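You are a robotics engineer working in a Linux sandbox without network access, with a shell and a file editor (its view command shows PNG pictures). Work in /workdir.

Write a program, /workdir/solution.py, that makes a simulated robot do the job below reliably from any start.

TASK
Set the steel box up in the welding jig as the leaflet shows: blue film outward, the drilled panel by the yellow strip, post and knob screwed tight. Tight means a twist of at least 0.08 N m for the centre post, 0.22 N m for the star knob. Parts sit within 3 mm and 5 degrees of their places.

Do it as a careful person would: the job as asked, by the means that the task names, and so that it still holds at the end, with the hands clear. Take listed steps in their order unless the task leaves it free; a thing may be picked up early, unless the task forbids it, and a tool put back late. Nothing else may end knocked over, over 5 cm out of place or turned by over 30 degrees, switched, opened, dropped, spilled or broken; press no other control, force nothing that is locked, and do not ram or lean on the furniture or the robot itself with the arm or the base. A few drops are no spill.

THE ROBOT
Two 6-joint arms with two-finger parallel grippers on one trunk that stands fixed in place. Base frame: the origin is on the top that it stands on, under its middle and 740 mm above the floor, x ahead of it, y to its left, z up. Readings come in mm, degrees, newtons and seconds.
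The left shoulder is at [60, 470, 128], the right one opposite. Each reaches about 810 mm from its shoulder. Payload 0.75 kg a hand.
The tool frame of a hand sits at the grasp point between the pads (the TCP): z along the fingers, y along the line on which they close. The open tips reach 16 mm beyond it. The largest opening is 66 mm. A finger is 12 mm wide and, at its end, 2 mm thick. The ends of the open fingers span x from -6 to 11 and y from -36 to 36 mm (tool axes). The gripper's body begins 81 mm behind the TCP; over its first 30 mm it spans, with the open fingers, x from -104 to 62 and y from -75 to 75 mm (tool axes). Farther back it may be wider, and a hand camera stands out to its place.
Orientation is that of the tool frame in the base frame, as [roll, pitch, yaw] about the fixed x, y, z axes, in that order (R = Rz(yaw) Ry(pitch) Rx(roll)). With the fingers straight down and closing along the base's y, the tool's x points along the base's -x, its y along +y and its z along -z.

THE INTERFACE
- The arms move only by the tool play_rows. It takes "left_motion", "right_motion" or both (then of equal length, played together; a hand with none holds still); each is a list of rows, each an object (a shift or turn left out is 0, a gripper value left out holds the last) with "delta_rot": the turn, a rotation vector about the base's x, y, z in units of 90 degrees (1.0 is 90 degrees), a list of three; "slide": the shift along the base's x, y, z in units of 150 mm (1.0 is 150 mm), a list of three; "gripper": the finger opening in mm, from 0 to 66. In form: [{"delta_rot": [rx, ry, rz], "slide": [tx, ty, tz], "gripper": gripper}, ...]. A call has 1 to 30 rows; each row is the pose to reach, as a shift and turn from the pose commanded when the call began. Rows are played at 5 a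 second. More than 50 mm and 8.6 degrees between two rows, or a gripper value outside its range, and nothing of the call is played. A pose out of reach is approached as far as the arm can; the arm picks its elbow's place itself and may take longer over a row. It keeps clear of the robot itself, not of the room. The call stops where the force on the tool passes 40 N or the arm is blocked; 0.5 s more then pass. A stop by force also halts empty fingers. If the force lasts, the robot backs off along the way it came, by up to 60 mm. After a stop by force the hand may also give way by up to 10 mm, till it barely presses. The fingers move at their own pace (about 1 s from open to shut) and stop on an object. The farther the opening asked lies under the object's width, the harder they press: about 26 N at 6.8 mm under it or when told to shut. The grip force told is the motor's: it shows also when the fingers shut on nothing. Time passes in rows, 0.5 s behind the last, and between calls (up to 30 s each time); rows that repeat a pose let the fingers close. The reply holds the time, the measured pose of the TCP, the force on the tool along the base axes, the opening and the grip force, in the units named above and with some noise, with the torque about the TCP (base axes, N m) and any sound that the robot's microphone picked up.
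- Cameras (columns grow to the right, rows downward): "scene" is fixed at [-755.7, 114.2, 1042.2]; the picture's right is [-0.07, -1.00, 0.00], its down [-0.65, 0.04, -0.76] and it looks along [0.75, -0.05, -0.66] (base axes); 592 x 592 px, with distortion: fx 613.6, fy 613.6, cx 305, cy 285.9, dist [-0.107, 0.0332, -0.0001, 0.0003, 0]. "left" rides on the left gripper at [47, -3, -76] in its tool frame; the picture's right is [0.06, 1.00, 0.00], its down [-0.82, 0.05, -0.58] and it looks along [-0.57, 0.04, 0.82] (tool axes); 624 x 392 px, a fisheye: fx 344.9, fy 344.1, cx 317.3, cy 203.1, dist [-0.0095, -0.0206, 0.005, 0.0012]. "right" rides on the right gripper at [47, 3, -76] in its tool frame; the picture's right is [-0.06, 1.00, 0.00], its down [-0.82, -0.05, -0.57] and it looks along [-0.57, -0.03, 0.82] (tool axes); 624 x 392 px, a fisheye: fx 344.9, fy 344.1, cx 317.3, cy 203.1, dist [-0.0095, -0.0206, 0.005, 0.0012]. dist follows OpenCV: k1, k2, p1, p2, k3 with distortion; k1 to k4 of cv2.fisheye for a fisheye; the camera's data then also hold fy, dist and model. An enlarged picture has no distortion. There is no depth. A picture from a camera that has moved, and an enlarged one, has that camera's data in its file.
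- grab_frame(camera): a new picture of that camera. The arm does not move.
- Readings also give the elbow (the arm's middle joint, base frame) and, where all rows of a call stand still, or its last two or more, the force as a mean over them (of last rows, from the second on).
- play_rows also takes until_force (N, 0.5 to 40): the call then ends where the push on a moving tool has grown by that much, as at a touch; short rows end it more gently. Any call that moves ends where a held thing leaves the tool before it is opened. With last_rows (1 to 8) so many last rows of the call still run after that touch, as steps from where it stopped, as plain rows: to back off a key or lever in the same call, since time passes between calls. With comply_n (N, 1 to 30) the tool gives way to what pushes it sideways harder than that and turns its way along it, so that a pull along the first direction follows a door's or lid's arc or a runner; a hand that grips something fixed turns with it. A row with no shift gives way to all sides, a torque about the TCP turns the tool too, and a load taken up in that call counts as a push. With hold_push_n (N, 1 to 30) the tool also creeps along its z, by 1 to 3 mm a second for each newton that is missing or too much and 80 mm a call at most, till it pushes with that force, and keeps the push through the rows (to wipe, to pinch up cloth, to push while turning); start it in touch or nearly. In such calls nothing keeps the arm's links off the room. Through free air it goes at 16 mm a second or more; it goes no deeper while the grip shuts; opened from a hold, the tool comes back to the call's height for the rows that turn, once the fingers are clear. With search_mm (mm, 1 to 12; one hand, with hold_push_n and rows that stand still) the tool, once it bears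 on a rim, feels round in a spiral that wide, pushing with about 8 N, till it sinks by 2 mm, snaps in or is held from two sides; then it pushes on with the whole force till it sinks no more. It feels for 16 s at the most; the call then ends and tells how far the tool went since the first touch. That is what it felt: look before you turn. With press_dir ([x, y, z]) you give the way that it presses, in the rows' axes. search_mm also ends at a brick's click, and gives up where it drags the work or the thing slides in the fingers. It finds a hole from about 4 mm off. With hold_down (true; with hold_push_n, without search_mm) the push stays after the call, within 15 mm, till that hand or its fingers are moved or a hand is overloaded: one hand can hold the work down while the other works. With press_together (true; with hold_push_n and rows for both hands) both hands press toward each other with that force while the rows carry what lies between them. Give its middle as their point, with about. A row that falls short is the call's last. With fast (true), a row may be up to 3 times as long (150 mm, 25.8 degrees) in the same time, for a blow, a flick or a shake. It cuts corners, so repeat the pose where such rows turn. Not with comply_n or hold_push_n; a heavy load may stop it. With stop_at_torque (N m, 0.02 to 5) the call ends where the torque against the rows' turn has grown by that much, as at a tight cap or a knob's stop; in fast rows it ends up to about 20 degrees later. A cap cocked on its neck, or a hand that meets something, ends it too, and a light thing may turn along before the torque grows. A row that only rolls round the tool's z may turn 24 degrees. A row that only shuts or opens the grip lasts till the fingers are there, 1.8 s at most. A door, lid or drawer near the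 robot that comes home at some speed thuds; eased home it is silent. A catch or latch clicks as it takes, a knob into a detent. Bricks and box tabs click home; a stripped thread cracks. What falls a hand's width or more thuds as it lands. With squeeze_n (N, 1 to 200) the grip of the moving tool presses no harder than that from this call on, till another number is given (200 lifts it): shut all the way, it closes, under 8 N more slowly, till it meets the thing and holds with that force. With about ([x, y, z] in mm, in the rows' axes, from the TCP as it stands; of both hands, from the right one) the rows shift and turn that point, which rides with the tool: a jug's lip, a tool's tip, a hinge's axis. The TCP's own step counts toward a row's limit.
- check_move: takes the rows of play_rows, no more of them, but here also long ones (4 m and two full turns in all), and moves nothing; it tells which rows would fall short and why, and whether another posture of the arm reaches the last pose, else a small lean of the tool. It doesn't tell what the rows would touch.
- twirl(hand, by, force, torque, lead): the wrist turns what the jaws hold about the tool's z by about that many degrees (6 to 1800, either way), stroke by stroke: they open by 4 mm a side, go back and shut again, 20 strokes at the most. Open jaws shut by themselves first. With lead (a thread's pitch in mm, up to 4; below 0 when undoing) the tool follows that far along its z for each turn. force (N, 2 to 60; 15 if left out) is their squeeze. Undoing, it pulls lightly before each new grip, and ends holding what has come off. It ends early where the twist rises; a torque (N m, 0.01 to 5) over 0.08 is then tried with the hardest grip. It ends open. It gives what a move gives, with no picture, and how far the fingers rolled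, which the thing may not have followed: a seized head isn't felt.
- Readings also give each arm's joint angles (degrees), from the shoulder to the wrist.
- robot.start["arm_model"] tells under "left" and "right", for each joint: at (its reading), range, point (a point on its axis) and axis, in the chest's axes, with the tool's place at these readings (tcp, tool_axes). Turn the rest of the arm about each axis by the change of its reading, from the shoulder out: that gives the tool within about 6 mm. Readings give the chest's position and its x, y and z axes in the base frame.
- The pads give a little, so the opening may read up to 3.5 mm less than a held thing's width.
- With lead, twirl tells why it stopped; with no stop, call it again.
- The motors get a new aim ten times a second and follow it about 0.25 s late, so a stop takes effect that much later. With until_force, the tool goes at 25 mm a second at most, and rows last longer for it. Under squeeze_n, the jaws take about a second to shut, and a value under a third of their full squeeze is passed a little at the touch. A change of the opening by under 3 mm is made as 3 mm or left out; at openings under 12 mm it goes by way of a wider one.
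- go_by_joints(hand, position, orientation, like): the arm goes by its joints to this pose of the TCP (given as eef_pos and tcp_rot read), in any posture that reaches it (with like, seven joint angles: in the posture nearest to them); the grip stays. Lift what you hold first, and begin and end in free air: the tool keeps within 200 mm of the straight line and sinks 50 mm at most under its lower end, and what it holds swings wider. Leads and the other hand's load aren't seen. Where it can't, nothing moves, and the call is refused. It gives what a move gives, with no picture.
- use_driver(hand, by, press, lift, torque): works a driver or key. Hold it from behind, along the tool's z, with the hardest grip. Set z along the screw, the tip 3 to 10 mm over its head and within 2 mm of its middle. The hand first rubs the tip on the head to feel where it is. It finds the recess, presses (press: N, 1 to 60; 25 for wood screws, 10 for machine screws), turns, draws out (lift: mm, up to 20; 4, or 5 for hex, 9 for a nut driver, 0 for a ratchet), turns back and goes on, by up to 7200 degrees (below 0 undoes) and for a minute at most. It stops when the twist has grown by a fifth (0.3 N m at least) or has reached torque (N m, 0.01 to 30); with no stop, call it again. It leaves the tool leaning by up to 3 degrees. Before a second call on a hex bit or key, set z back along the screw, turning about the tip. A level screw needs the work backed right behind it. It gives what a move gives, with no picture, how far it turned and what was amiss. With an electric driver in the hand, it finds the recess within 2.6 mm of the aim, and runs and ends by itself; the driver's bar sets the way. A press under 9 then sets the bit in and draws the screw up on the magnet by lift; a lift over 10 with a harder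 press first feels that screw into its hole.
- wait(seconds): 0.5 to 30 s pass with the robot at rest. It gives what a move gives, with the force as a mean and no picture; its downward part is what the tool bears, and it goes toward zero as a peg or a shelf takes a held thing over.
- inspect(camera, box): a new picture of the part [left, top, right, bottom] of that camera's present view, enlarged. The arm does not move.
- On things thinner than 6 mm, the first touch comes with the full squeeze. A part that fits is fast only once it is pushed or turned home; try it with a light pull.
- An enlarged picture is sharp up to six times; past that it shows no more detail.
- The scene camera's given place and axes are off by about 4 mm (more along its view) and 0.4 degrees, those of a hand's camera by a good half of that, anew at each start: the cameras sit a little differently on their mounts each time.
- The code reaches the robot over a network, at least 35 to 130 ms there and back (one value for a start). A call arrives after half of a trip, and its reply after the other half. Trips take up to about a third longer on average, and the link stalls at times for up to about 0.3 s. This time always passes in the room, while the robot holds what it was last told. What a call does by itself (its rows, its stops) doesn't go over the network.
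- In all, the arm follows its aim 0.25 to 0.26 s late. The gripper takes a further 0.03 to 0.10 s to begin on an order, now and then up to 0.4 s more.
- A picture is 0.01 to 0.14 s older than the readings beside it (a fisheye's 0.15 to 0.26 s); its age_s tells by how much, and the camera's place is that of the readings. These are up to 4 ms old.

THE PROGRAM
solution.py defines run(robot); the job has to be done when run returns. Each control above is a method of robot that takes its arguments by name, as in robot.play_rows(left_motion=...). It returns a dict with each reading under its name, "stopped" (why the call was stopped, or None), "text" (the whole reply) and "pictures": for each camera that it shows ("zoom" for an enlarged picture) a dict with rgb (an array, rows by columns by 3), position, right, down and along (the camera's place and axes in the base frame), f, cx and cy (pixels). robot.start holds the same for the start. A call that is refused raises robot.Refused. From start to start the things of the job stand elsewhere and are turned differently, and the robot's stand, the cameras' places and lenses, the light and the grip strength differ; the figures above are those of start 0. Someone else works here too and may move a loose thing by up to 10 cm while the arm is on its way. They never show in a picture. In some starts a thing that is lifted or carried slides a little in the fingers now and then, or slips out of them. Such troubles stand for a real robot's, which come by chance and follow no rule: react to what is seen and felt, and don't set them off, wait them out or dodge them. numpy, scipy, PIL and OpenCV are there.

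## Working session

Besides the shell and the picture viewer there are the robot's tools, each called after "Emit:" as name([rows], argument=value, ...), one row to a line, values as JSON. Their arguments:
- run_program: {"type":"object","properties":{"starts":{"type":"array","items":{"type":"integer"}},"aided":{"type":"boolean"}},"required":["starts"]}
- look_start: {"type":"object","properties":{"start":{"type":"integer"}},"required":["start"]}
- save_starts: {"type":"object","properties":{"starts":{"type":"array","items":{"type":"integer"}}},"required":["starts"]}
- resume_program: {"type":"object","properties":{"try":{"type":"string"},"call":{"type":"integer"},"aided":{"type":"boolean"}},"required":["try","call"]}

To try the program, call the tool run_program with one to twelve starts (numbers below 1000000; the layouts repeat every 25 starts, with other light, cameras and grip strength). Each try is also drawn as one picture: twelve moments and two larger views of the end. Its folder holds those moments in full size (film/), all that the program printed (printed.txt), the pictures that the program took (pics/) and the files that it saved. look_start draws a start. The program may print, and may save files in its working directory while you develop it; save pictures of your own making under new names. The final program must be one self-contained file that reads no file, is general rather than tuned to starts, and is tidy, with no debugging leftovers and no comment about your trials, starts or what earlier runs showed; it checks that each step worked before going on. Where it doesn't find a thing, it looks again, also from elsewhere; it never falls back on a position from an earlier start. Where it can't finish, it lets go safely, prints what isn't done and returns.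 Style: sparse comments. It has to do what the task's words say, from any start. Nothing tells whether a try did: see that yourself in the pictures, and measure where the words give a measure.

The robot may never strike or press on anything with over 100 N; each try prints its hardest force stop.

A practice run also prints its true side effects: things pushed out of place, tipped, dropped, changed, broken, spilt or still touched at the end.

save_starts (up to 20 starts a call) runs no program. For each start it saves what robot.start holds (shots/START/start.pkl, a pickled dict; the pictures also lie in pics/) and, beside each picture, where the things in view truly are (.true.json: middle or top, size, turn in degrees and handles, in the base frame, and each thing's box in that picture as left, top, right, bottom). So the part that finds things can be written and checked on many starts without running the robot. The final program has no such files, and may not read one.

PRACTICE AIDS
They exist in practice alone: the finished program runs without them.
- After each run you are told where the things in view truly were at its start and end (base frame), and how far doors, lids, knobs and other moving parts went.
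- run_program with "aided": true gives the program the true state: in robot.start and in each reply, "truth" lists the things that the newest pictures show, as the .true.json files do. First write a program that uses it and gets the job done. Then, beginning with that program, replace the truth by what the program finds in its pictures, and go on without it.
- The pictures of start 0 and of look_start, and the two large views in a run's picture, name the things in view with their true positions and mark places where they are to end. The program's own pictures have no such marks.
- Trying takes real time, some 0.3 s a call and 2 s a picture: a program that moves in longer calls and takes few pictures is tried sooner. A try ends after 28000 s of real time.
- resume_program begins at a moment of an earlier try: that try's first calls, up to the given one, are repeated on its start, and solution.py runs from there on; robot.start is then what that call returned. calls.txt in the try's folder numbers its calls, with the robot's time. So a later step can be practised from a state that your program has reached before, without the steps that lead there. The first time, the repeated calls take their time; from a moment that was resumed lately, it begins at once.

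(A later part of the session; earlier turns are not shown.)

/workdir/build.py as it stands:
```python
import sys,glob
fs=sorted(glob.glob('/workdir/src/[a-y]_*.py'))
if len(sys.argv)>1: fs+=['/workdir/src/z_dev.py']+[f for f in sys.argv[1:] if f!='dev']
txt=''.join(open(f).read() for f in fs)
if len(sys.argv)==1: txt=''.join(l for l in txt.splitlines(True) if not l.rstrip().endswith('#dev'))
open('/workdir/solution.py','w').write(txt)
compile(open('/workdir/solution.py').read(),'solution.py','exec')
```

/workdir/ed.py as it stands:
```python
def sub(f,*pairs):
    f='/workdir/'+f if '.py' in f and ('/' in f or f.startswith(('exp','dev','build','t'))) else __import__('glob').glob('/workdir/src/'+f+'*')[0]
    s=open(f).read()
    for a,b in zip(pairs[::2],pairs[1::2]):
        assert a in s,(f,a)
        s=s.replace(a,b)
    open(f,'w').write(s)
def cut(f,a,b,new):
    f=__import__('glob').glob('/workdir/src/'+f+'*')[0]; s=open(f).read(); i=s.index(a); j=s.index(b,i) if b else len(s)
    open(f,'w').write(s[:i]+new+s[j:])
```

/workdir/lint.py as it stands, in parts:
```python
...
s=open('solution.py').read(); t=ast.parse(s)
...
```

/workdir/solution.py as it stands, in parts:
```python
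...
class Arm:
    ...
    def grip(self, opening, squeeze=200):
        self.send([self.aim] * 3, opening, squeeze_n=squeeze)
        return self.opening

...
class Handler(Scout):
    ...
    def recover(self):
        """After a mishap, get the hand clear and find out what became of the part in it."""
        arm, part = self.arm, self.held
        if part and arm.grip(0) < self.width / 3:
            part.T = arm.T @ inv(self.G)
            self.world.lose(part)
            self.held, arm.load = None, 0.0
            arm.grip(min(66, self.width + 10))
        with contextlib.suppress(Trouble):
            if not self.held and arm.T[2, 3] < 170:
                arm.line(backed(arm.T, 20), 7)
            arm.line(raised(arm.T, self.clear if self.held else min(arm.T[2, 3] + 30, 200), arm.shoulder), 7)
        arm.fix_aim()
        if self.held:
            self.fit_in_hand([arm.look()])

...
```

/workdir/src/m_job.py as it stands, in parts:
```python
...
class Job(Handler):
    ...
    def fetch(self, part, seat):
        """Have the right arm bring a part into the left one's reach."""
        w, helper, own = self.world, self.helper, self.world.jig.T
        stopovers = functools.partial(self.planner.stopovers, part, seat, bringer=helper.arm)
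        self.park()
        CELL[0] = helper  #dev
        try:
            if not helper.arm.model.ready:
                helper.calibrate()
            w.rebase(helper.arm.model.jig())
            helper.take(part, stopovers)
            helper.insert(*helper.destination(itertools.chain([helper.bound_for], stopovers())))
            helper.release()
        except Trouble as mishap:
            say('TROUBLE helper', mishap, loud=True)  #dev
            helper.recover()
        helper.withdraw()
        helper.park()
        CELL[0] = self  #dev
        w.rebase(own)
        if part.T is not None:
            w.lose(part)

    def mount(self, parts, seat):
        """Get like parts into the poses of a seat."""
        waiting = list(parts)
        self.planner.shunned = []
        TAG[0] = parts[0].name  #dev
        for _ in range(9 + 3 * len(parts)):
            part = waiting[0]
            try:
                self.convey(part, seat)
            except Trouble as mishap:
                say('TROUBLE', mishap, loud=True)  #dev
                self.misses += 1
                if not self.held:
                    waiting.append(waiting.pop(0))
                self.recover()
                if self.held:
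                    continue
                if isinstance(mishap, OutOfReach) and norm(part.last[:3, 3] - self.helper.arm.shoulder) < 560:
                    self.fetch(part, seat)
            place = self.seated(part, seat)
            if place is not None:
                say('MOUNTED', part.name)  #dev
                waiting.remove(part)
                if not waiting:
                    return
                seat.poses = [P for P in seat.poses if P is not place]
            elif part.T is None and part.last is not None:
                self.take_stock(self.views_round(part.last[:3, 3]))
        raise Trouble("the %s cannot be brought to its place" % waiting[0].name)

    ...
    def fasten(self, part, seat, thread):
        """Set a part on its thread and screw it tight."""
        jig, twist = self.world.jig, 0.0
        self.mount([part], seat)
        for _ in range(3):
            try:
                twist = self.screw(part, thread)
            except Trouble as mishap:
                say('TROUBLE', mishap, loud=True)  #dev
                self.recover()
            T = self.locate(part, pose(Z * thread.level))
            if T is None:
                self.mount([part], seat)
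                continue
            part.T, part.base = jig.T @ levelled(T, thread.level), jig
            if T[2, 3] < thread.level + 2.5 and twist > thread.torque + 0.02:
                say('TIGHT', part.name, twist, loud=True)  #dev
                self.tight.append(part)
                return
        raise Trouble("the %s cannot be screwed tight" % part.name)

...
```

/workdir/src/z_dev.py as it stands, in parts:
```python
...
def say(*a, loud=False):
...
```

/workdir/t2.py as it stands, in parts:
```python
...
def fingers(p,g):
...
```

```bash
cd /workdir; python3 - <<'E'
from ed import *
sub('m_job', """                say('TROUBLE', mishap, loud=True)  #dev
                self.misses += 1
""", """                say('TROUBLE', mishap)  #dev
                print("Another try is needed: %s." % mishap)
                self.misses += 1
""")
sub('m_job', """                say('TROUBLE', mishap, loud=True)  #dev
                self.recover()
            T = self.locate""", """                say('TROUBLE', mishap)  #dev
                print("Another try is needed: %s." % mishap)
                self.recover()
            T = self.locate""")
sub('m_job', """            say('TROUBLE helper', mishap, loud=True)  #dev
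""", """            say('TROUBLE helper', mishap)  #dev
            print("Another try is needed: %s." % mishap)
""")
sub('m_job', """                say('TIGHT', part.name, twist, loud=True)  #dev
""", """                say('TIGHT', part.name, twist)  #dev
                print("The %s is tight, at %.2f N m." % (part.name, twist))
""")
sub('l_hands', """        if part and arm.grip(0) < self.width / 3:
""", """        if part and arm.grip(0) < self.width / 3:
            print("The %s has slipped out of the fingers." % part.name)
""")
E
python3 build.py && python3 lint.py; awk 'length>120' solution.py; grep -n "print(" solution.py; cp -r src backups/20; cp solution.py backups/cand20.py; cat src/k_eyes.py
```

```text
undefined names set()
unknown attributes {'inspect', '_replace', 'go_by_joints', 'Refused', 'grab_frame', 'check_move', 'play_rows', 'wait'}
unused set()
2440:            print("The %s has slipped out of the fingers." % part.name)
2568:            print("Another try is needed: %s." % mishap)
2585:                print("Another try is needed: %s." % mishap)
2652:                print("Another try is needed: %s." % mishap)
2660:                print("The %s is tight, at %.2f N m." % (part.name, twist))
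2693:        print("Stopped because %s. Not done: %s." % (trouble, ", ".join(job.undone())))


def aimed(point, distance, R, given):
    """The tool's pose with these axes at which a point shows clear of the fingers."""
    sight = R @ rot(Y * -15) @ Z
    return pose(point - distance * sight - R @ given[:3, 3], R)


class Scout:
    """Moves the arm about and keeps the knowledge of the table up to date."""

    HIGH = 305.0
    TOUR = ((5, 400), (0, 600), (-22, 600), (-45, 470), (-72, 580), (-68, 380), (-95, 520), (-92, 270))

    def __init__(self, robot, side, world=None):
        self.robot = robot
        self.arm = Arm(robot, side)
        self.world = world or World(self.arm.shoulder)
        self.held, self.G = None, None

    def balls(self, opening=None):
        """The hand with its load; on the way nothing may pass between the fingers either."""
        balls = np.vstack([hand_points(max(self.arm.opening, opening or 0)), BETWEEN])
        if self.held:
            balls = np.vstack([balls, with_radius(apply(inv(self.G), self.held.skin), 0)])
        return balls

    def go(self, T, grip=None, beyond=()):
        """Go to a pose by a free way; False if there is none, or the robot would not go on beyond it."""
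        arm = self.arm
        way = route(arm, self.world.obstacles(self.held), arm.q, arm.joints(T), self.balls(grip))
        say('no way' if way is None else 'go %d' % len(way))  #dev
        if way is None or not arm.allows(way + [arm.joints(U) for U in beyond]):
            return False
        arm.sweep(way, grip)
        return True

    def screens(self, *skip):
        if self.held:
            self.held.T = self.arm.T @ inv(self.G)
        return self.world.screens(*skip)

    def stand_aside(self):
        """Take the hand up and turn the arm to point straight ahead, out of the other one's way."""
        arm = self.arm
        if abs(arm.q[0]) > 20:
            w = (arm.read[:3, 3] - arm.shoulder) * (1, 1, 0)
            q = backward(shifted(arm.read, unit(w) * min(0, 380 - norm(w)) + Z * (330 - arm.read[2, 3])), arm.shoulder)
            arm.sweep([q, q * (0, 1, 1, 1, 1, 0)])

    def park(self):
        if not self.go(pose(self.arm.afield(0, 330) + Z * self.HIGH, downward(0))):
            self.stand_aside()

    def overhead(self, point, yaw, tilt=0.0, toward=0.0):
        """The pose above everything from which a point of the table shows; None where the arm cannot take it."""
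        arm = self.arm
        R = downward(yaw, tilt, toward)
        T = aimed(point, 0, R, arm.lens.given)
        sight = R @ rot(Y * -15) @ Z
        T = shifted(T, sight * (self.HIGH - T[2, 3]) / sight[2])
        if arm.slack(arm.model.joints(T, 0)) > 3 and self.world.obstacles().around(T, self.balls()) > 20:
            return T
        return None

    def view_from_above(self, point, turn=0):
        bearing, mirror = heading(point - self.arm.shoulder), self.arm.mirror
        for tilt in (0, 10, 20, 30, 40):
            for side in (0, -30, -60, 180) if tilt else (0,):
                T = self.overhead(point, bearing + turn + side % -180 * mirror, tilt, bearing + side * mirror)
                if T is not None and self.go(T, 66):
                    return [self.arm.look()]
        return []

    def tour(self, turn=0):
        views = []
        for bearing, distance in self.TOUR:
            views += self.view_from_above(self.arm.afield(bearing, distance), turn)
        return views

    def fit_stack(self, view, base, start, sigma, reaches):
        """Fit the jig or the rack, together with the parts in it."""
        return refine([view], self.world.group(base), start, sigma, reaches, self.screens(*self.world.stack(base)))

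    def get_bearings(self):
        """Find the jig, calibrate the hand by it, and look for everything else on the table."""
        arm, jig = self.arm, self.world.jig
        arm.fix_aim()
        arm.sweep([arm.joints(raised(arm.T, self.HIGH, arm.shoulder))], 66)
        self.scene = View(self.robot.grab_frame(camera="scene")["pictures"]["scene"])
        seen = find_jig(self.scene, jig.shape)
        arm.look()
        jig.T = levelled(self.seek_jig() if seen is None else seen, FEET)
        views = self.calibrate()
        for view in self.tour():
            self.learn(view, 24)
            views.append(view)
        for view in views:
            view.tool = arm.model.tool(view.q, 0)
            view.T = view.tool @ arm.model.camera(view.given)
        self.world.trunk.T = np.eye(4) if seen is None else jig.T @ inv(seen)
        self.scene.T = self.world.trunk.T @ self.scene.T
        self.take_stock(views)

    def seek_jig(self):
        for turn, bearing in itertools.product((0, 70), (-45, -15, -75)):
            for view in self.view_from_above(self.arm.afield(bearing, 300), turn):
                T = find_jig(view, self.world.jig.shape)
                if T is not None:
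                    return T
        raise Trouble("the jig is not to be found")

    def calibrate(self):
        """Learn from sights of the jig and of the fingertips how the hand and its camera truly stand."""
        arm, jig = self.arm, self.world.jig
        arm.fix_aim()
        arm.look()
        arm.model.origin = jig.T
        out, views = heading(jig.centre - arm.shoulder), []
        for yaw, tilt, toward in ((0, 0, 0), (80, 0, 0), (160, 15, 0), (90, 20, 90), (0, 20, -60),
                                  (-80, 15, 0), (-160, 0, 0), (-90, 20, -90), (0, 20, 0)):
            tilts = [rz(toward) @ X * tilt + X * more for more in (0, 10, 20, 30, 40, 50)]
            poses = (self.overhead(jig.T[:3, 3], out + yaw, norm(t), out + heading(t)) for t in tilts)
            if not any(T is not None and self.go(T, 66) for T in poses):
                continue
            if not arm.model.mount.any():
                arm.grip(35)
                close = arm.look(apply(arm.T, Z * TIPS), 40)
                tips = find_fingertips(close, arm.opening)
                arm.model.mount -= deviation(tips.T, close.tool)[:3] * (tips.share > 0.8)
                arm.grip(66)
            views.append(arm.look())
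            self.learn(views[-1], 70 if len(arm.model.sights) < 3 else 24)
        if not arm.model.ready:
            raise Trouble("the hand's camera does not show the jig and the fingers well enough")
        arm.warmth = float(np.median([view.table_warmth() for view in views]))
        for view in views:
            view.warmth = arm.warmth
        return views

    def learn(self, view, reach):
        """Fit the jig to a picture in which it may lie so many pixels off, and correct the arm's model by it."""
        w, jig, tries = self.world, self.world.jig, []
        for yaw in np.arange(-(reach // 20), reach // 20 + 1) * 2.0:
            T = turned(jig.T, rz(yaw))
            score, start, end = best_shift(view, w.group(jig), T, reach, self.screens(*w.stack(jig)), 2.7)
            tries.append((score, swing(view, T, start, end)))
        fit = best(self.fit_stack(view, jig, T, LOOSE, (6, 6, 4, 3, 2)) for T in likeliest(tries, 2))
        say('learn', round(fit.share, 2), fit.count)  #dev
        if fit.share > 0.66 and fit.count > 150:
            self.arm.model.learn(view.q, 0, view, fit)
            w.rebase(self.arm.model.jig())

    def take_stock(self, views):
        """Find in these pictures whatever has no known place."""
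        w = self.world
        if w.leaflet.T is None:
            w.leaflet.T = levelled(find_leaflet(views, w.leaflet.shape, w.jig.centre).T)
        if w.rack.T is None:
            w.rack.T = find_rack(views, w)
        panels = [p for p in w.panels if p.T is None]
        if panels and w.rack.T is not None:
            strayed = [p for p in panels if p.last is not None]
            if strayed:
                self.follow_rack(clearest(views, w.rack, w.rack.T, [], 3))
            sort_panels(views, panels, w)
            for panel in strayed:
                T = find_fallen(views, panel, w)
                if T is None:
                    continue
                off = 99 * Z if panel.T is None else apply(inv(panel.T) @ T, panel.middle) - panel.middle
                panel.fallen = abs(T[2, 1]) > 0.15 or (np.abs(off) > (15, 5, 12)).any()
                panel.T, panel.base = (T, None) if panel.fallen else (panel.T @ pose(X * off[0]), w.rack)
        for group in ([w.board], w.blocks, [w.post], [w.ring], [w.cover], [w.washer], [w.knob]):
            if group == [w.post] and w.post.T is None and w.board.T is not None:
                w.post.T = find_on_peg(views, w.post, w)
            if group == [w.post] and w.post.T is None and w.post.last is not None:
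                w.post.T = find_on_jig(views, w.post, w)
            lost = [t for t in group if t.T is None]
            if lost:
                for thing, T in zip(lost, find_things(views, lost[0], w, len(lost))):
                    thing.T = T
                    say('found', thing)  #dev
        w.ground += [t.centre[:2] for t in w.known()]

    def views_round(self, point):
        return [view for turn in (0, 80, -80) for view in self.view_from_above(point * (1, 1, 0), turn)]

    def seek(self, part):
        """Look for a part round its last place, then everywhere."""
        if part.last is not None:
            self.take_stock(self.views_round(part.last[:3, 3]))
        for turn in (0, 70):
            if part.T is None:
                self.take_stock(self.tour(turn) + self.view_from_above(self.world.jig.centre, turn))
                part.not_at = []
        if part.T is None:
            raise Trouble("the %s is not to be found" % part.name)

    def look_closely(self, part, turn):
        """Review a part from as near as the arm and its neighbours allow."""
        arm, bearing = self.arm, heading(part.centre - self.arm.shoulder)
        for side, distance, tilt, yaw in itertools.product((0, -45, 45), (160, 220), (0, 15, 30, 45), (turn, 0)):
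            T = aimed(part.centre, distance, downward(bearing + side + yaw, tilt, bearing + side), arm.lens.given)
            hidden = screened(apply(part.T, part.skin), apply(T, arm.lens.given[:3, 3]), self.screens(part), -1).mean()
            if ((hidden < 0.3 or part.base) and arm.slack(arm.model.joints(T, 0)) > 2
                    and self.world.obstacles().around(T, self.balls(66)) > 20 and self.go(T, 66)):
                self.review(arm.look(), part)
                return

    def follow_rack(self, views, reach=110, yaws=range(-30, 31, 3)):
        """Find the rack again near its last place; False if it does not show there."""
        w = self.world
        others = self.screens(*w.stack(w.rack))
        fit = best(self.fit_stack(view, w.rack, T, (5, 5, 1, 0.2, 0.2, 3), (8, 6, 4, 3, 2)) for view in views
                   for T in [w.rack.T] + likeliest(search(view, w.group(w.rack), w.rack.T, reach, yaws, others), 2))
        say('rack', round(fit.share, 2), fit.count, deviation(fit.T, w.rack.T))  #dev
        if fit.share > 0.55:
            w.move(w.rack, fit.T)
        return fit.share > 0.55

    def review(self, view, part):
        """Bring a part and its neighbours up to date from a close picture; False if the part is not there."""
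        w = self.world
        if part.fallen:
            self.follow_rack([view], 10, (0,))
        elif part.base is w.rack and not self.follow_rack([view], 10, (0,)):
            self.follow_rack(self.views_round(w.rack.centre))
            return False
        gone = []
        for thing in [part] + w.known(part, w.trunk, w.jig, w.rack):
            others = self.screens(thing)
            visible = shown(view, thing, thing.T, others)[1]
            beside = norm(thing.centre - part.centre) <= thing.radius + 150
            if thing is not part and (thing.base or not beside or visible < 0.3):
                continue
            if thing.fallen:
                fit = polish(view, thing, thing.T, others, (4, 4, 1, 1, 1, 2))
            elif thing in w.panels:
                fit = polish_standing(view, thing, others)
            else:
                levels = w.levels(thing.centre, thing)
                if thing in w.parts and abs(thing.askew(thing.T)) > 3:
                    fit = polish_propped(view, thing, thing.T, others, levels)
                else:
                    shift = to_ground(view, thing, thing.T, levels)
                    fit = polish(view, thing, shifted(thing.T, shift * (norm(shift) < 6)), others)
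                    fit = grounded(view, thing, fit, levels, others)
                if thing is part and (fit.share < 0.85 or part in (w.ring, w.washer, w.knob)):
                    fresh = fit_anew(view, part, levels, others)
                    fit = fresh if fresh.score > fit.score + 0.08 * fit.count else fit
            say('review', thing, round(fit.share, 2), fit.count, deviation(fit.T, thing.T))  #dev
            least = 0.46 if thing in (w.post, w.knob) else 0.62
            if fit.share > least and (thing is part or gap(fit.T, thing.T)[0] < 20):
                thing.T = fit.T if thing in w.parts else levelled(fit.T, fit.T[2, 3])
            elif thing is part or thing is not w.leaflet and fit.share < 0.25 and visible > 0.45:
                gone.append(thing)
        for thing in gone:
            thing.not_at.append(thing.centre)
            w.lose(thing)
        if gone and part not in w.panels:
            self.take_stock([view])
        return part not in gone

    def anchor(self, view):
        """Refit the jig to a picture, which takes up what the arm's model misses in this posture."""
        jig, start = self.world.jig, self.arm.model.jig()
        fit = self.fit_stack(view, jig, start, (0.7, 0.7, 0.7, 0.1, 0.1, 0.2), (5, 4, 3, 2))
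        say('anchor', round(fit.share, 2), fit.count, deviation(fit.T, start))  #dev
        if fit.share > 0.6 and fit.count > 80 and gap(fit.T, start)[0] < 3.5:
            self.world.move(jig, fit.T)

    def from_afar(self, part):
        """An enlarged picture of the jig from the fixed camera, if it shows enough of it and of a part."""
        jig = self.world.jig
        c = self.scene.project(jig.centre + Z * 45)
        half = 150 * self.scene.f[0] / norm(jig.centre - self.scene.T[:3, 3])
        c = np.clip(c, half, vec(self.scene.w, self.scene.h) - half - 1)
        box = [int(v) for v in (*(c - half), *(c + half))]
        view = View(self.robot.inspect(camera="scene", box=box)["pictures"]["zoom"])
        view.T = self.world.trunk.T @ view.T
        view.screens = [(make_hand(self.arm.opening), self.arm.T)]
        fit = self.fit_stack(view, jig, jig.T, (3, 3, 3, 0.2, 0.2, 0.2), (8, 6, 4, 3, 2))
        view.T = jig.T @ inv(fit.T) @ view.T
        keep(view, 'afar')  #dev
        say('afar', round(fit.share, 2), fit.count, deviation(fit.T, jig.T))  #dev
        return [view] if fit.share > 0.5 and len(outline(view, part.shape, part.T, self.screens(part))[0]) > 20 else []

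    def fit_in_hand(self, views, least=0.55):
        """Measure how the part sits in the fingers; False if it does not show there."""
        part, tool = self.held, self.arm.T
        others = self.screens(part)

        def fitted(reaches, sliding, turning, x=0, z=0, turn=0, roll=0):
            T = tool @ pose((x, 0, z + 8), rot(Y * turn + X * roll)) @ pose(Z * -8) @ inv(self.G)
            return refine(views, part.shape, T, (sliding, 0.6, sliding, 1.5, turning, 1.5), reaches, others, tool)

        def worth(fit):
            """The farther the part would have slid and turned, the better it has to match."""
            off = deviation(fit.T @ self.G, tool)
            return fit.score - fit.count * (0.012 * norm(off[:3]) + 0.02 * abs(off[4]))

        near, far = (5, 4, 3, 2), (16, 11, 7, 4, 3, 2)
        rolls = (0, -0.8, 0.8, -1.6, 1.6) if part is self.world.post else (0,)
        fit = best(fitted(near, 0.2, 0.25, roll=roll) for roll in rolls)
        if len(views) > 1:
            slid = fitted(near, 3, 4)
            fit = slid if worth(slid) > worth(fit) + 0.03 * slid.count else fit
        # A panel shows the hand's camera little more than its edge, too little to tell a slide by.
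        edge_on = part in self.world.panels and len(views) == 1
        x, _, z = -tool[2, :3]
        for enough, tries in (
                (0.88, itertools.product((near, far), (3,), (0.25, 4))),
                (0.88, itertools.product((far,), (3,), (4,), (0, -4, 4), (0, 5), (0, -7, 7, -18, 18))),
                (0.6, ((far, 5, 6, fall * x, fall * z, turn) for fall in range(12, 45, 8) for turn in (0, -10, 10)))):
            if fit.share < enough and not edge_on:
                slid = max((fitted(*t) for t in tries), key=worth)
                fit = slid if worth(slid) > worth(fit) + 0.1 * slid.count and slid.count > 0.9 * fit.count else fit
        say('in hand', part.name, round(fit.share, 2), fit.count, deviation(fit.T @ self.G, tool))  #dev
        shows = fit.share > min(least, part.shows)
        if shows:
            self.G = inv(fit.T) @ tool
        return shows
```

Emit:
run_program(starts=[198,199,200,201,202,203,204,205,206,207], aided=false)

```text
start 198: the program ran to its end; ended at 1160 s after 755 calls; force stops 0; side effects: none; picture: runs/069_start198/film.png
truly, at the start (base frame, mm): slotted block middle [112.0, 258.0, 14.0], turned -35.0 degrees; drilled side panel middle [454.0, 571.0, 45.0], turned -41.0 degrees; slotted block middle [225.0, 380.0, 14.0], turned -104.0 degrees; short side panel middle [424.0, 536.0, 45.0], turned -41.0 degrees; slotted block middle [227.0, 69.0, 14.0], turned 99.0 degrees; long side panel middle [484.0, 605.0, 45.0], turned -41.0 degrees; slotted block middle [411.0, 126.0, 14.0], turned 42.0 degrees; short side panel middle [393.0, 501.0, 45.0], turned -41.0 degrees; purge ring middle [745.0, 332.0, 7.0], turned -158.0 degrees; top cover middle [83.0, -123.0, 15.0], turned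 -124.0 degrees; thrust washer middle [529.0, 485.0, 14.0], turned 160.0 degrees; centre post middle [613.0, 518.0, 70.0], turned -135.0 degrees; star knob middle [471.0, 378.0, 18.0], turned -31.0 degrees; leaflet middle [573.0, 36.0, 133.0], turned -137.0 degrees; panel rack middle [439.0, 553.0, 14.0], turned -131.0 degrees; peg board middle [560.0, 465.0, 12.0], turned -135.0 degrees
truly, at the end (base frame, mm): slotted block middle [253.0, 189.0, 30.0], turned -45.0 degrees; drilled side panel middle [279.0, 288.0, 56.0], turned -135.0 degrees; slotted block middle [270.0, 295.0, 30.0], turned -135.0 degrees; short side panel middle [261.0, 197.0, 56.0], turned -45.0 degrees; slotted block middle [377.0, 313.0, 30.0], turned 135.0 degrees; long side panel middle [350.0, 215.0, 56.0], turned 45.0 degrees; slotted block middle [359.0, 207.0, 30.0], turned 46.0 degrees; short side panel middle [369.0, 305.0, 56.0], turned 135.0 degrees; top cover middle [314.0, 251.0, 98.0], turned -135.0 degrees; thrust washer middle [314.0, 251.0, 118.0], turned -96.0 degrees; centre post middle [315.0, 251.0, 75.0], turned 89.0 degrees; star knob middle [315.0, 251.0, 135.0], turned -62.0 degrees; leaflet middle [573.0, 36.0, 133.0], turned -137.0 degrees; panel rack middle [438.0, 553.0, 14.0], turned -131.0 degrees; peg board middle [560.0, 465.0, 12.0], turned -135.0 degrees
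The centre post is tight, at 0.23 N m.
Another try is needed: the arm was stopped.
The washer has slipped out of the fingers.
The star knob is tight, at 0.37 N m.

start 199: the program ran to its end; ended at 1320 s after 819 calls; force stops 0; side effects: none; picture: runs/069_start199/film.png
truly, at the start (base frame, mm): slotted block middle [106.0, 293.0, 14.0], turned -144.0 degrees; drilled side panel middle [366.0, 445.0, 45.0], turned -32.0 degrees; slotted block middle [120.0, -22.0, 14.0], turned 103.0 degrees; short side panel middle [342.0, 406.0, 45.0], turned -32.0 degrees; slotted block middle [54.0, 69.0, 14.0], turned -46.0 degrees; long side panel middle [391.0, 484.0, 45.0], turned -32.0 degrees; slotted block middle [189.0, 16.0, 14.0], turned 137.0 degrees; short side panel middle [317.0, 367.0, 45.0], turned -32.0 degrees; purge ring middle [731.0, 378.0, 7.0], turned 64.0 degrees; top cover middle [82.0, -238.0, 15.0], turned 94.0 degrees; thrust washer middle [551.0, 352.0, 17.0], turned -126.0 degrees; centre post middle [608.0, 348.0, 70.0], turned -156.0 degrees; star knob middle [443.0, 214.0, 12.0], turned 141.0 degrees; panel rack middle [354.0, 426.0, 14.0], turned -122.0 degrees; peg board middle [540.0, 317.0, 12.0], turned -156.0 degrees
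truly, at the end (base frame, mm): slotted block middle [200.0, 225.0, 30.0], turned -135.0 degrees; drilled side panel middle [208.0, 217.0, 56.0], turned -135.0 degrees; slotted block middle [288.0, 136.0, 30.0], turned 45.0 degrees; short side panel middle [298.0, 234.0, 56.0], turned 135.0 degrees; slotted block middle [306.0, 242.0, 30.0], turned 135.0 degrees; long side panel middle [280.0, 144.0, 56.0], turned 45.0 degrees; slotted block middle [182.0, 119.0, 30.0], turned -45.0 degrees; short side panel middle [190.0, 127.0, 56.0], turned -45.0 degrees; purge ring middle [243.0, 181.0, 23.0], turned -58.0 degrees; top cover middle [244.0, 181.0, 98.0], turned 45.0 degrees; thrust washer middle [244.0, 181.0, 118.0], turned 23.0 degrees; centre post middle [244.0, 180.0, 75.0], turned 83.0 degrees; star knob middle [244.0, 180.0, 135.0], turned -146.0 degrees; leaflet middle [497.0, -5.0, 133.0], turned -140.0 degrees; panel rack middle [354.0, 426.0, 14.0], turned -122.0 degrees; peg board middle [540.0, 317.0, 12.0], turned -156.0 degrees
The centre post is tight, at 0.22 N m.
Another try is needed: the short panel does not go home.
Another try is needed: the cover cannot be taken where it lies.
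The star knob is tight, at 0.61 N m.

start 200: the program ran to its end; ended at 1296 s after 852 calls; force stops 0; side effects: none; picture: runs/069_start200/film.png
truly, at the start (base frame, mm): slotted block middle [422.0, 146.0, 14.0], turned -1.0 degrees; drilled side panel middle [454.0, 492.0, 45.0], turned -62.0 degrees; slotted block middle [344.0, 56.0, 14.0], turned -148.0 degrees; short side panel middle [413.0, 470.0, 45.0], turned -62.0 degrees; slotted block middle [92.0, 115.0, 14.0], turned 55.0 degrees; long side panel middle [495.0, 513.0, 45.0], turned -62.0 degrees; slotted block middle [214.0, 63.0, 14.0], turned -154.0 degrees; short side panel middle [373.0, 449.0, 45.0], turned -62.0 degrees; purge ring middle [659.0, 492.0, 7.0], turned 42.0 degrees; top cover middle [153.0, -81.0, 15.0], turned -31.0 degrees; thrust washer middle [778.0, 344.0, 5.0], turned 162.0 degrees; centre post middle [584.0, 421.0, 70.0], turned -106.0 degrees; star knob middle [528.0, 199.0, 12.0], turned 160.0 degrees; panel rack middle [434.0, 481.0, 14.0], turned -152.0 degrees; peg board middle [563.0, 349.0, 12.0], turned -106.0 degrees
truly, at the end (base frame, mm): slotted block middle [271.0, 296.0, 30.0], turned -135.0 degrees; drilled side panel middle [279.0, 288.0, 56.0], turned -135.0 degrees; slotted block middle [359.0, 207.0, 30.0], turned 46.0 degrees; short side panel middle [261.0, 198.0, 56.0], turned -45.0 degrees; slotted block middle [253.0, 189.0, 30.0], turned -45.0 degrees; slotted block middle [377.0, 313.0, 30.0], turned 135.0 degrees; short side panel middle [368.0, 305.0, 56.0], turned 135.0 degrees; top cover middle [314.0, 253.0, 98.0], turned 45.0 degrees; thrust washer middle [315.0, 252.0, 118.0], turned 104.0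 degrees; centre post middle [315.0, 251.0, 75.0], turned -105.0 degrees; star knob middle [315.0, 251.0, 135.0], turned 74.0 degrees; panel rack middle [432.0, 481.0, 14.0], turned -152.0 degrees; leaflet middle [601.0, 101.0, 133.0], turned -137.0 degrees; peg board middle [563.0, 349.0, 12.0], turned -106.0 degrees
The centre post is tight, at 0.23 N m.
Another try is needed: the cover does not go home.
Another try is needed: the cover does not go home.
The star knob is tight, at 0.34 N m.

start 201: the program ran to its end; ended at 1176 s after 728 calls; force stops 0; side effects: none; picture: runs/069_start201/film.png
truly, at the start (base frame, mm): slotted block middle [187.0, 156.0, 14.0], turned 118.0 degrees; drilled side panel middle [518.0, 503.0, 45.0], turned -38.0 degrees; slotted block middle [357.0, 157.0, 14.0], turned 110.0 degrees; short side panel middle [490.0, 466.0, 45.0], turned -38.0 degrees; slotted block middle [457.0, 232.0, 14.0], turned 146.0 degrees; long side panel middle [547.0, 539.0, 45.0], turned -38.0 degrees; slotted block middle [86.0, 54.0, 14.0], turned -88.0 degrees; short side panel middle [462.0, 430.0, 45.0], turned -38.0 degrees; purge ring middle [668.0, 338.0, 7.0], turned 56.0 degrees; top cover middle [254.0, -26.0, 15.0], turned 135.0 degrees; thrust washer middle [707.0, 671.0, 5.0], turned 132.0 degrees; centre post middle [696.0, 479.0, 70.0], turned -139.0 degrees; star knob middle [538.0, 365.0, 15.0], turned 174.0 degrees; panel rack middle [504.0, 484.0, 14.0], turned -128.0 degrees
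truly, at the end (base frame, mm): slotted block middle [376.0, 384.0, 30.0], turned 135.0 degrees; drilled side panel middle [279.0, 358.0, 56.0], turned -134.0 degrees; slotted block middle [359.0, 277.0, 30.0], turned 45.0 degrees; short side panel middle [261.0, 268.0, 56.0], turned -45.0 degrees; slotted block middle [271.0, 366.0, 30.0], turned -135.0 degrees; slotted block middle [253.0, 260.0, 30.0], turned -45.0 degrees; short side panel middle [368.0, 376.0, 56.0], turned 135.0 degrees; purge ring middle [314.0, 323.0, 23.0], turned -167.0 degrees; top cover middle [316.0, 323.0, 98.0], turned -135.0 degrees; thrust washer middle [315.0, 323.0, 118.0], turned 115.0 degrees; centre post middle [315.0, 322.0, 75.0], turned -75.0 degrees; star knob middle [315.0, 322.0, 135.0], turned -164.0 degrees; panel rack middle [504.0, 484.0, 14.0], turned -128.0 degrees; leaflet middle [544.0, 93.0, 133.0], turned -135.0 degrees; peg board middle [638.0, 429.0, 12.0], turned -139.0 degrees
The centre post is tight, at 0.16 N m.
The star knob is tight, at 0.36 N m.

start 202: the program ran to its end; ended at 720 s after 515 calls; force stops 0; side effects: none; picture: runs/069_start202/film.png
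truly, at the start (base frame, mm): slotted block middle [143.0, 144.0, 14.0], turned 154.0 degrees; drilled side panel middle [471.0, 532.0, 45.0], turned -51.0 degrees; slotted block middle [143.0, 330.0, 14.0], turned -62.0 degrees; short side panel middle [435.0, 503.0, 45.0], turned -51.0 degrees; slotted block middle [350.0, 53.0, 14.0], turned 105.0 degrees; long side panel middle [507.0, 561.0, 45.0], turned -51.0 degrees; slotted block middle [256.0, 4.0, 14.0], turned -145.0 degrees; short side panel middle [399.0, 474.0, 45.0], turned -51.0 degrees; purge ring middle [597.0, 296.0, 19.0], turned 17.0 degrees; top cover middle [151.0, -164.0, 15.0], turned 131.0 degrees; thrust washer middle [706.0, 468.0, 5.0], turned 83.0 degrees; centre post middle [636.0, 364.0, 70.0], turned -133.0 degrees; star knob middle [517.0, 197.0, 12.0], turned 18.0 degrees; panel rack middle [453.0, 517.0, 14.0], turned -141.0 degrees; peg board middle [585.0, 309.0, 12.0], turned -133.0 degrees
truly, at the end (base frame, mm): slotted block middle [377.0, 313.0, 30.0], turned 135.0 degrees; drilled side panel middle [277.0, 286.0, 56.0], turned -134.0 degrees; slotted block middle [253.0, 189.0, 30.0], turned -45.0 degrees; short side panel middle [269.0, 195.0, 99.0], turned -44.0 degrees; slotted block middle [359.0, 207.0, 30.0], turned 46.0 degrees; long side panel middle [351.0, 214.0, 56.0], turned 46.0 degrees; slotted block middle [271.0, 296.0, 30.0], turned -134.0 degrees; short side panel middle [369.0, 305.0, 56.0], turned 135.0 degrees; purge ring middle [316.0, 251.0, 23.0], turned -132.0 degrees; top cover middle [151.0, -164.0, 15.0], turned 131.0 degrees; thrust washer middle [706.0, 468.0, 5.0], turned 83.0 degrees; centre post middle [315.0, 251.0, 74.0],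 turned 108.0 degrees; star knob middle [517.0, 197.0, 12.0], turned 18.0 degrees; leaflet middle [511.0, -26.0, 133.0], turned -137.0 degrees; peg board middle [585.0, 309.0, 12.0], turned -133.0 degrees; panel rack middle [453.0, 517.0, 14.0], turned -141.0 degrees
The centre post is tight, at 0.15 N m.
Another try is needed: the drilled panel does not come free.
The drilled panel has slipped out of the fingers.
Another try is needed: the short panel does not show in the fingers.
Another try is needed: the short panel has slid in the fingers.
Another try is needed: the short panel does not go home.
Another try is needed: the short panel cannot be set down as it is held.
Another try is needed: the short panel cannot be set down as it is held.
Another try is needed: the short panel cannot be set down as it is held.
Another try is needed: the short panel cannot be set down as it is held.
Another try is needed: the short panel cannot be set down as it is held.
Another try is needed: the short panel cannot be set down as it is held.
Another try is needed: the short panel cannot be set down as it is held.
Another try is needed: the short panel cannot be set down as it is held.
Another try is needed: the short panel cannot be set down as it is held.
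Another try is needed: the short panel cannot be set down as it is held.
Another try is needed: the short panel cannot be set down as it is held.
Stopped because the short panel cannot be brought to its place. Not done: set the short panel in place, set the cover in place, set the washer in place, set the star knob in place, tighten the star knob.

start 203: the program ran to its end; ended at 1196 s after 754 calls; force stops 0; side effects: none; picture: runs/069_start203/film.png
truly, at the start (base frame, mm): slotted block middle [98.0, 278.0, 14.0], turned -42.0 degrees; drilled side panel middle [451.0, 522.0, 45.0], turned -13.0 degrees; slotted block middle [109.0, -14.0, 14.0], turned 42.0 degrees; short side panel middle [441.0, 477.0, 45.0], turned -13.0 degrees; slotted block middle [330.0, 13.0, 14.0], turned 176.0 degrees; long side panel middle [462.0, 566.0, 45.0], turned -13.0 degrees; slotted block middle [45.0, 168.0, 14.0], turned -44.0 degrees; short side panel middle [431.0, 432.0, 45.0], turned -13.0 degrees; purge ring middle [619.0, 539.0, 7.0], turned 156.0 degrees; top cover middle [38.0, -165.0, 15.0], turned 126.0 degrees; thrust washer middle [453.0, 154.0, 5.0], turned 62.0 degrees; centre post middle [647.0, 306.0, 70.0], turned -137.0 degrees; star knob middle [489.0, 210.0, 16.0], turned 136.0 degrees; panel rack middle [446.0, 499.0, 14.0], turned -103.0 degrees; peg board middle [592.0, 255.0, 12.0], turned -137.0 degrees
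truly, at the end (base frame, mm): slotted block middle [341.0, 278.0, 30.0], turned 136.0 degrees; drilled side panel middle [244.0, 252.0, 56.0], turned -134.0 degrees; slotted block middle [217.0, 154.0, 30.0], turned -45.0 degrees; short side panel middle [334.0, 269.0, 56.0], turned 136.0 degrees; slotted block middle [235.0, 260.0, 30.0], turned -134.0 degrees; long side panel middle [315.0, 180.0, 56.0], turned 45.0 degrees; slotted block middle [324.0, 172.0, 30.0], turned 45.0 degrees; short side panel middle [226.0, 162.0, 56.0], turned -45.0 degrees; top cover middle [280.0, 215.0, 98.0], turned 45.0 degrees; thrust washer middle [280.0, 216.0, 118.0], turned 167.0 degrees; centre post middle [279.0, 216.0, 75.0], turned 102.0 degrees; star knob middle [279.0, 216.0, 135.0], turned 42.0 degrees; leaflet middle [551.0, 4.0, 133.0], turned -135.0 degrees; peg board middle [591.0, 255.0, 12.0], turned -137.0 degrees; panel rack middle [446.0, 499.0, 14.0], turned -103.0 degrees
The centre post is tight, at 0.23 N m.
Another try is needed: the short panel does not go home.
The star knob is tight, at 0.37 N m.

start 204: the program ran to its end; ended at 1221 s after 830 calls; force stops 0; side effects: none; picture: runs/069_start204/film.png
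truly, at the start (base frame, mm): slotted block middle [415.0, 94.0, 14.0], turned -9.0 degrees; drilled side panel middle [436.0, 515.0, 45.0], turned -15.0 degrees; slotted block middle [132.0, 108.0, 14.0], turned -178.0 degrees; short side panel middle [425.0, 470.0, 45.0], turned -15.0 degrees; slotted block middle [91.0, 268.0, 14.0], turned -124.0 degrees; long side panel middle [448.0, 559.0, 45.0], turned -15.0 degrees; slotted block middle [287.0, 27.0, 14.0], turned 46.0 degrees; short side panel middle [413.0, 426.0, 45.0], turned -15.0 degrees; purge ring middle [477.0, 160.0, 7.0], turned -47.0 degrees; top cover middle [239.0, -116.0, 15.0], turned 153.0 degrees; thrust washer middle [707.0, 299.0, 5.0], turned -58.0 degrees; centre post middle [624.0, 491.0, 70.0], turned -108.0 degrees; star knob middle [544.0, 265.0, 12.0], turned 148.0 degrees; leaflet middle [567.0, 30.0, 133.0], turned -136.0 degrees; panel rack middle [430.0, 492.0, 14.0], turned -105.0 degrees; peg board middle [601.0, 420.0, 12.0], turned -108.0 degrees
truly, at the end (base frame, mm): slotted block middle [359.0, 207.0, 30.0], turned 44.0 degrees; drilled side panel middle [279.0, 288.0, 56.0], turned -135.0 degrees; slotted block middle [376.0, 313.0, 30.0], turned 135.0 degrees; short side panel middle [260.0, 198.0, 56.0], turned -45.0 degrees; slotted block middle [271.0, 296.0, 30.0], turned -135.0 degrees; slotted block middle [253.0, 189.0, 30.0], turned -45.0 degrees; short side panel middle [368.0, 305.0, 56.0], turned 135.0 degrees; purge ring middle [315.0, 250.0, 23.0], turned -122.0 degrees; top cover middle [315.0, 251.0, 98.0], turned 45.0 degrees; thrust washer middle [315.0, 252.0, 118.0], turned -92.0 degrees; centre post middle [315.0, 251.0, 75.0], turned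 118.0 degrees; star knob middle [315.0, 251.0, 135.0], turned 53.0 degrees; panel rack middle [430.0, 492.0, 14.0], turned -105.0 degrees; leaflet middle [567.0, 30.0, 133.0], turned -136.0 degrees; peg board middle [601.0, 420.0, 12.0], turned -108.0 degrees
The centre post is tight, at 0.22 N m.
Another try is needed: the short panel does not go home.
The star knob is tight, at 0.36 N m.

start 205: the program ran to its end; ended at 1227 s after 784 calls; force stops 0; side effects: none; picture: runs/069_start205/film.png
truly, at the start (base frame, mm): slotted block middle [203.0, 406.0, 14.0], turned -89.0 degrees; drilled side panel middle [428.0, 522.0, 45.0], turned -60.0 degrees; slotted block middle [-19.0, 141.0, 14.0], turned -122.0 degrees; short side panel middle [388.0, 499.0, 45.0], turned -60.0 degrees; slotted block middle [116.0, 93.0, 14.0], turned -173.0 degrees; long side panel middle [467.0, 545.0, 45.0], turned -60.0 degrees; slotted block middle [301.0, 34.0, 14.0], turned 32.0 degrees; short side panel middle [348.0, 476.0, 45.0], turned -60.0 degrees; purge ring middle [506.0, 348.0, 19.0], turned -161.0 degrees; top cover middle [220.0, -129.0, 15.0], turned 164.0 degrees; thrust washer middle [675.0, 471.0, 5.0], turned -16.0 degrees; centre post middle [617.0, 426.0, 70.0], turned -146.0 degrees; star knob middle [672.0, 286.0, 12.0], turned 169.0 degrees; panel rack middle [408.0, 510.0, 14.0], turned -150.0 degrees; peg board middle [555.0, 384.0, 12.0], turned -146.0 degrees
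truly, at the end (base frame, mm): slotted block middle [270.0, 295.0, 30.0], turned -134.0 degrees; drilled side panel middle [279.0, 288.0, 56.0], turned -134.0 degrees; slotted block middle [358.0, 207.0, 30.0], turned 45.0 degrees; short side panel middle [261.0, 198.0, 56.0], turned -45.0 degrees; slotted block middle [377.0, 313.0, 30.0], turned 135.0 degrees; slotted block middle [253.0, 189.0, 30.0], turned -45.0 degrees; short side panel middle [368.0, 305.0, 56.0], turned 135.0 degrees; top cover middle [314.0, 251.0, 98.0], turned 45.0 degrees; thrust washer middle [314.0, 252.0, 118.0], turned -152.0 degrees; centre post middle [315.0, 251.0, 75.0], turned 80.0 degrees; star knob middle [315.0, 251.0, 135.0], turned 79.0 degrees; leaflet middle [541.0, 22.0, 133.0], turned -136.0 degrees; panel rack middle [408.0, 510.0, 14.0], turned -150.0 degrees; peg board middle [554.0, 384.0, 12.0], turned -146.0 degrees
The centre post is tight, at 0.25 N m.
The star knob is tight, at 0.36 N m.

start 206: the program ran to its end; ended at 1187 s after 754 calls; force stops 0; side effects: none; picture: runs/069_start206/film.png
truly, at the start (base frame, mm): slotted block middle [0.0, 231.0, 14.0], turned -45.0 degrees; drilled side panel middle [422.0, 399.0, 45.0], turned -38.0 degrees; slotted block middle [318.0, 20.0, 14.0], turned 129.0 degrees; short side panel middle [394.0, 362.0, 45.0], turned -38.0 degrees; slotted block middle [66.0, 64.0, 14.0], turned -60.0 degrees; long side panel middle [451.0, 435.0, 45.0], turned -38.0 degrees; slotted block middle [134.0, -9.0, 14.0], turned -112.0 degrees; short side panel middle [366.0, 326.0, 45.0], turned -38.0 degrees; purge ring middle [733.0, 383.0, 7.0], turned -113.0 degrees; top cover middle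 [135.0, -196.0, 15.0], turned 78.0 degrees; thrust washer middle [490.0, 551.0, 5.0], turned -117.0 degrees; centre post middle [625.0, 359.0, 70.0], turned -148.0 degrees; star knob middle [453.0, 203.0, 12.0], turned 14.0 degrees; panel rack middle [408.0, 380.0, 14.0], turned -128.0 degrees; peg board middle [561.0, 320.0, 12.0], turned -148.0 degrees
truly, at the end (base frame, mm): slotted block middle [182.0, 118.0, 30.0], turned -45.0 degrees; drilled side panel middle [208.0, 216.0, 56.0], turned -135.0 degrees; slotted block middle [288.0, 136.0, 30.0], turned 44.0 degrees; short side panel middle [298.0, 234.0, 56.0], turned 135.0 degrees; slotted block middle [306.0, 242.0, 30.0], turned 136.0 degrees; slotted block middle [200.0, 224.0, 30.0], turned -134.0 degrees; short side panel middle [189.0, 127.0, 56.0], turned -45.0 degrees; purge ring middle [245.0, 180.0, 23.0], turned 100.0 degrees; top cover middle [244.0, 180.0, 98.0], turned 45.0 degrees; thrust washer middle [244.0, 179.0, 118.0], turned -15.0 degrees; centre post middle [244.0, 180.0, 75.0], turned -74.0 degrees; star knob middle [244.0, 180.0, 135.0], turned -58.0 degrees; panel rack middle [408.0, 380.0, 14.0], turned -128.0 degrees; leaflet middle [521.0, -5.0, 133.0], turned -133.0 degrees; peg board middle [561.0, 320.0, 12.0], turned -148.0 degrees
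The centre post is tight, at 0.23 N m.
Another try is needed: the arm was stopped.
Another try is needed: the short panel does not go home.
Another try is needed: the cover does not go home.
The star knob is tight, at 0.35 N m.

start 207: the program ran to its end; ended at 1644 s after 1074 calls; force stops 0; side effects: none; picture: runs/069_start207/film.png
truly, at the start (base frame, mm): slotted block middle [124.0, 119.0, 14.0], turned -98.0 degrees; drilled side panel middle [428.0, 510.0, 45.0], turned -35.0 degrees; slotted block middle [201.0, 82.0, 14.0], turned 44.0 degrees; short side panel middle [402.0, 472.0, 45.0], turned -35.0 degrees; slotted block middle [257.0, 29.0, 14.0], turned 71.0 degrees; long side panel middle [455.0, 548.0, 45.0], turned -35.0 degrees; slotted block middle [0.0, 188.0, 14.0], turned 63.0 degrees; short side panel middle [376.0, 435.0, 45.0], turned -35.0 degrees; purge ring middle [462.0, 380.0, 7.0], turned 41.0 degrees; top cover middle [215.0, -154.0, 15.0], turned 80.0 degrees; thrust washer middle [686.0, 494.0, 5.0], turned 6.0 degrees; centre post middle [628.0, 429.0, 70.0], turned -145.0 degrees; star knob middle [663.0, 279.0, 12.0], turned -124.0 degrees; leaflet middle [495.0, 36.0, 133.0], turned -131.0 degrees; panel rack middle [415.0, 491.0, 14.0], turned -125.0 degrees; peg board middle [567.0, 386.0, 12.0], turned -145.0 degrees
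truly, at the end (base frame, mm): slotted block middle [270.0, 295.0, 30.0], turned -135.0 degrees; drilled side panel middle [279.0, 288.0, 56.0], turned -136.0 degrees; slotted block middle [253.0, 189.0, 30.0], turned -45.0 degrees; short side panel middle [261.0, 198.0, 56.0], turned -45.0 degrees; slotted block middle [359.0, 207.0, 30.0], turned 46.0 degrees; slotted block middle [377.0, 313.0, 30.0], turned 136.0 degrees; short side panel middle [369.0, 305.0, 56.0], turned 136.0 degrees; top cover middle [315.0, 251.0, 98.0], turned 45.0 degrees; thrust washer middle [315.0, 252.0, 118.0], turned -133.0 degrees; centre post middle [315.0, 251.0, 75.0], turned 79.0 degrees; star knob middle [315.0, 251.0, 135.0], turned 72.0 degrees; leaflet middle [495.0, 36.0, 133.0], turned -131.0 degrees; panel rack middle [415.0, 491.0, 14.0], turned -125.0 degrees; peg board middle [567.0, 386.0, 12.0], turned -145.0 degrees
The centre post is tight, at 0.22 N m.
Another try is needed: the slotted block does not go in.
Another try is needed: the arm was stopped on its way.
The slotted block has slipped out of the fingers.
Another try is needed: the short panel does not go home.
Another try is needed: the short panel does not go home.
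Another try is needed: the cover does not go in.
The star knob is tight, at 0.38 N m.
```

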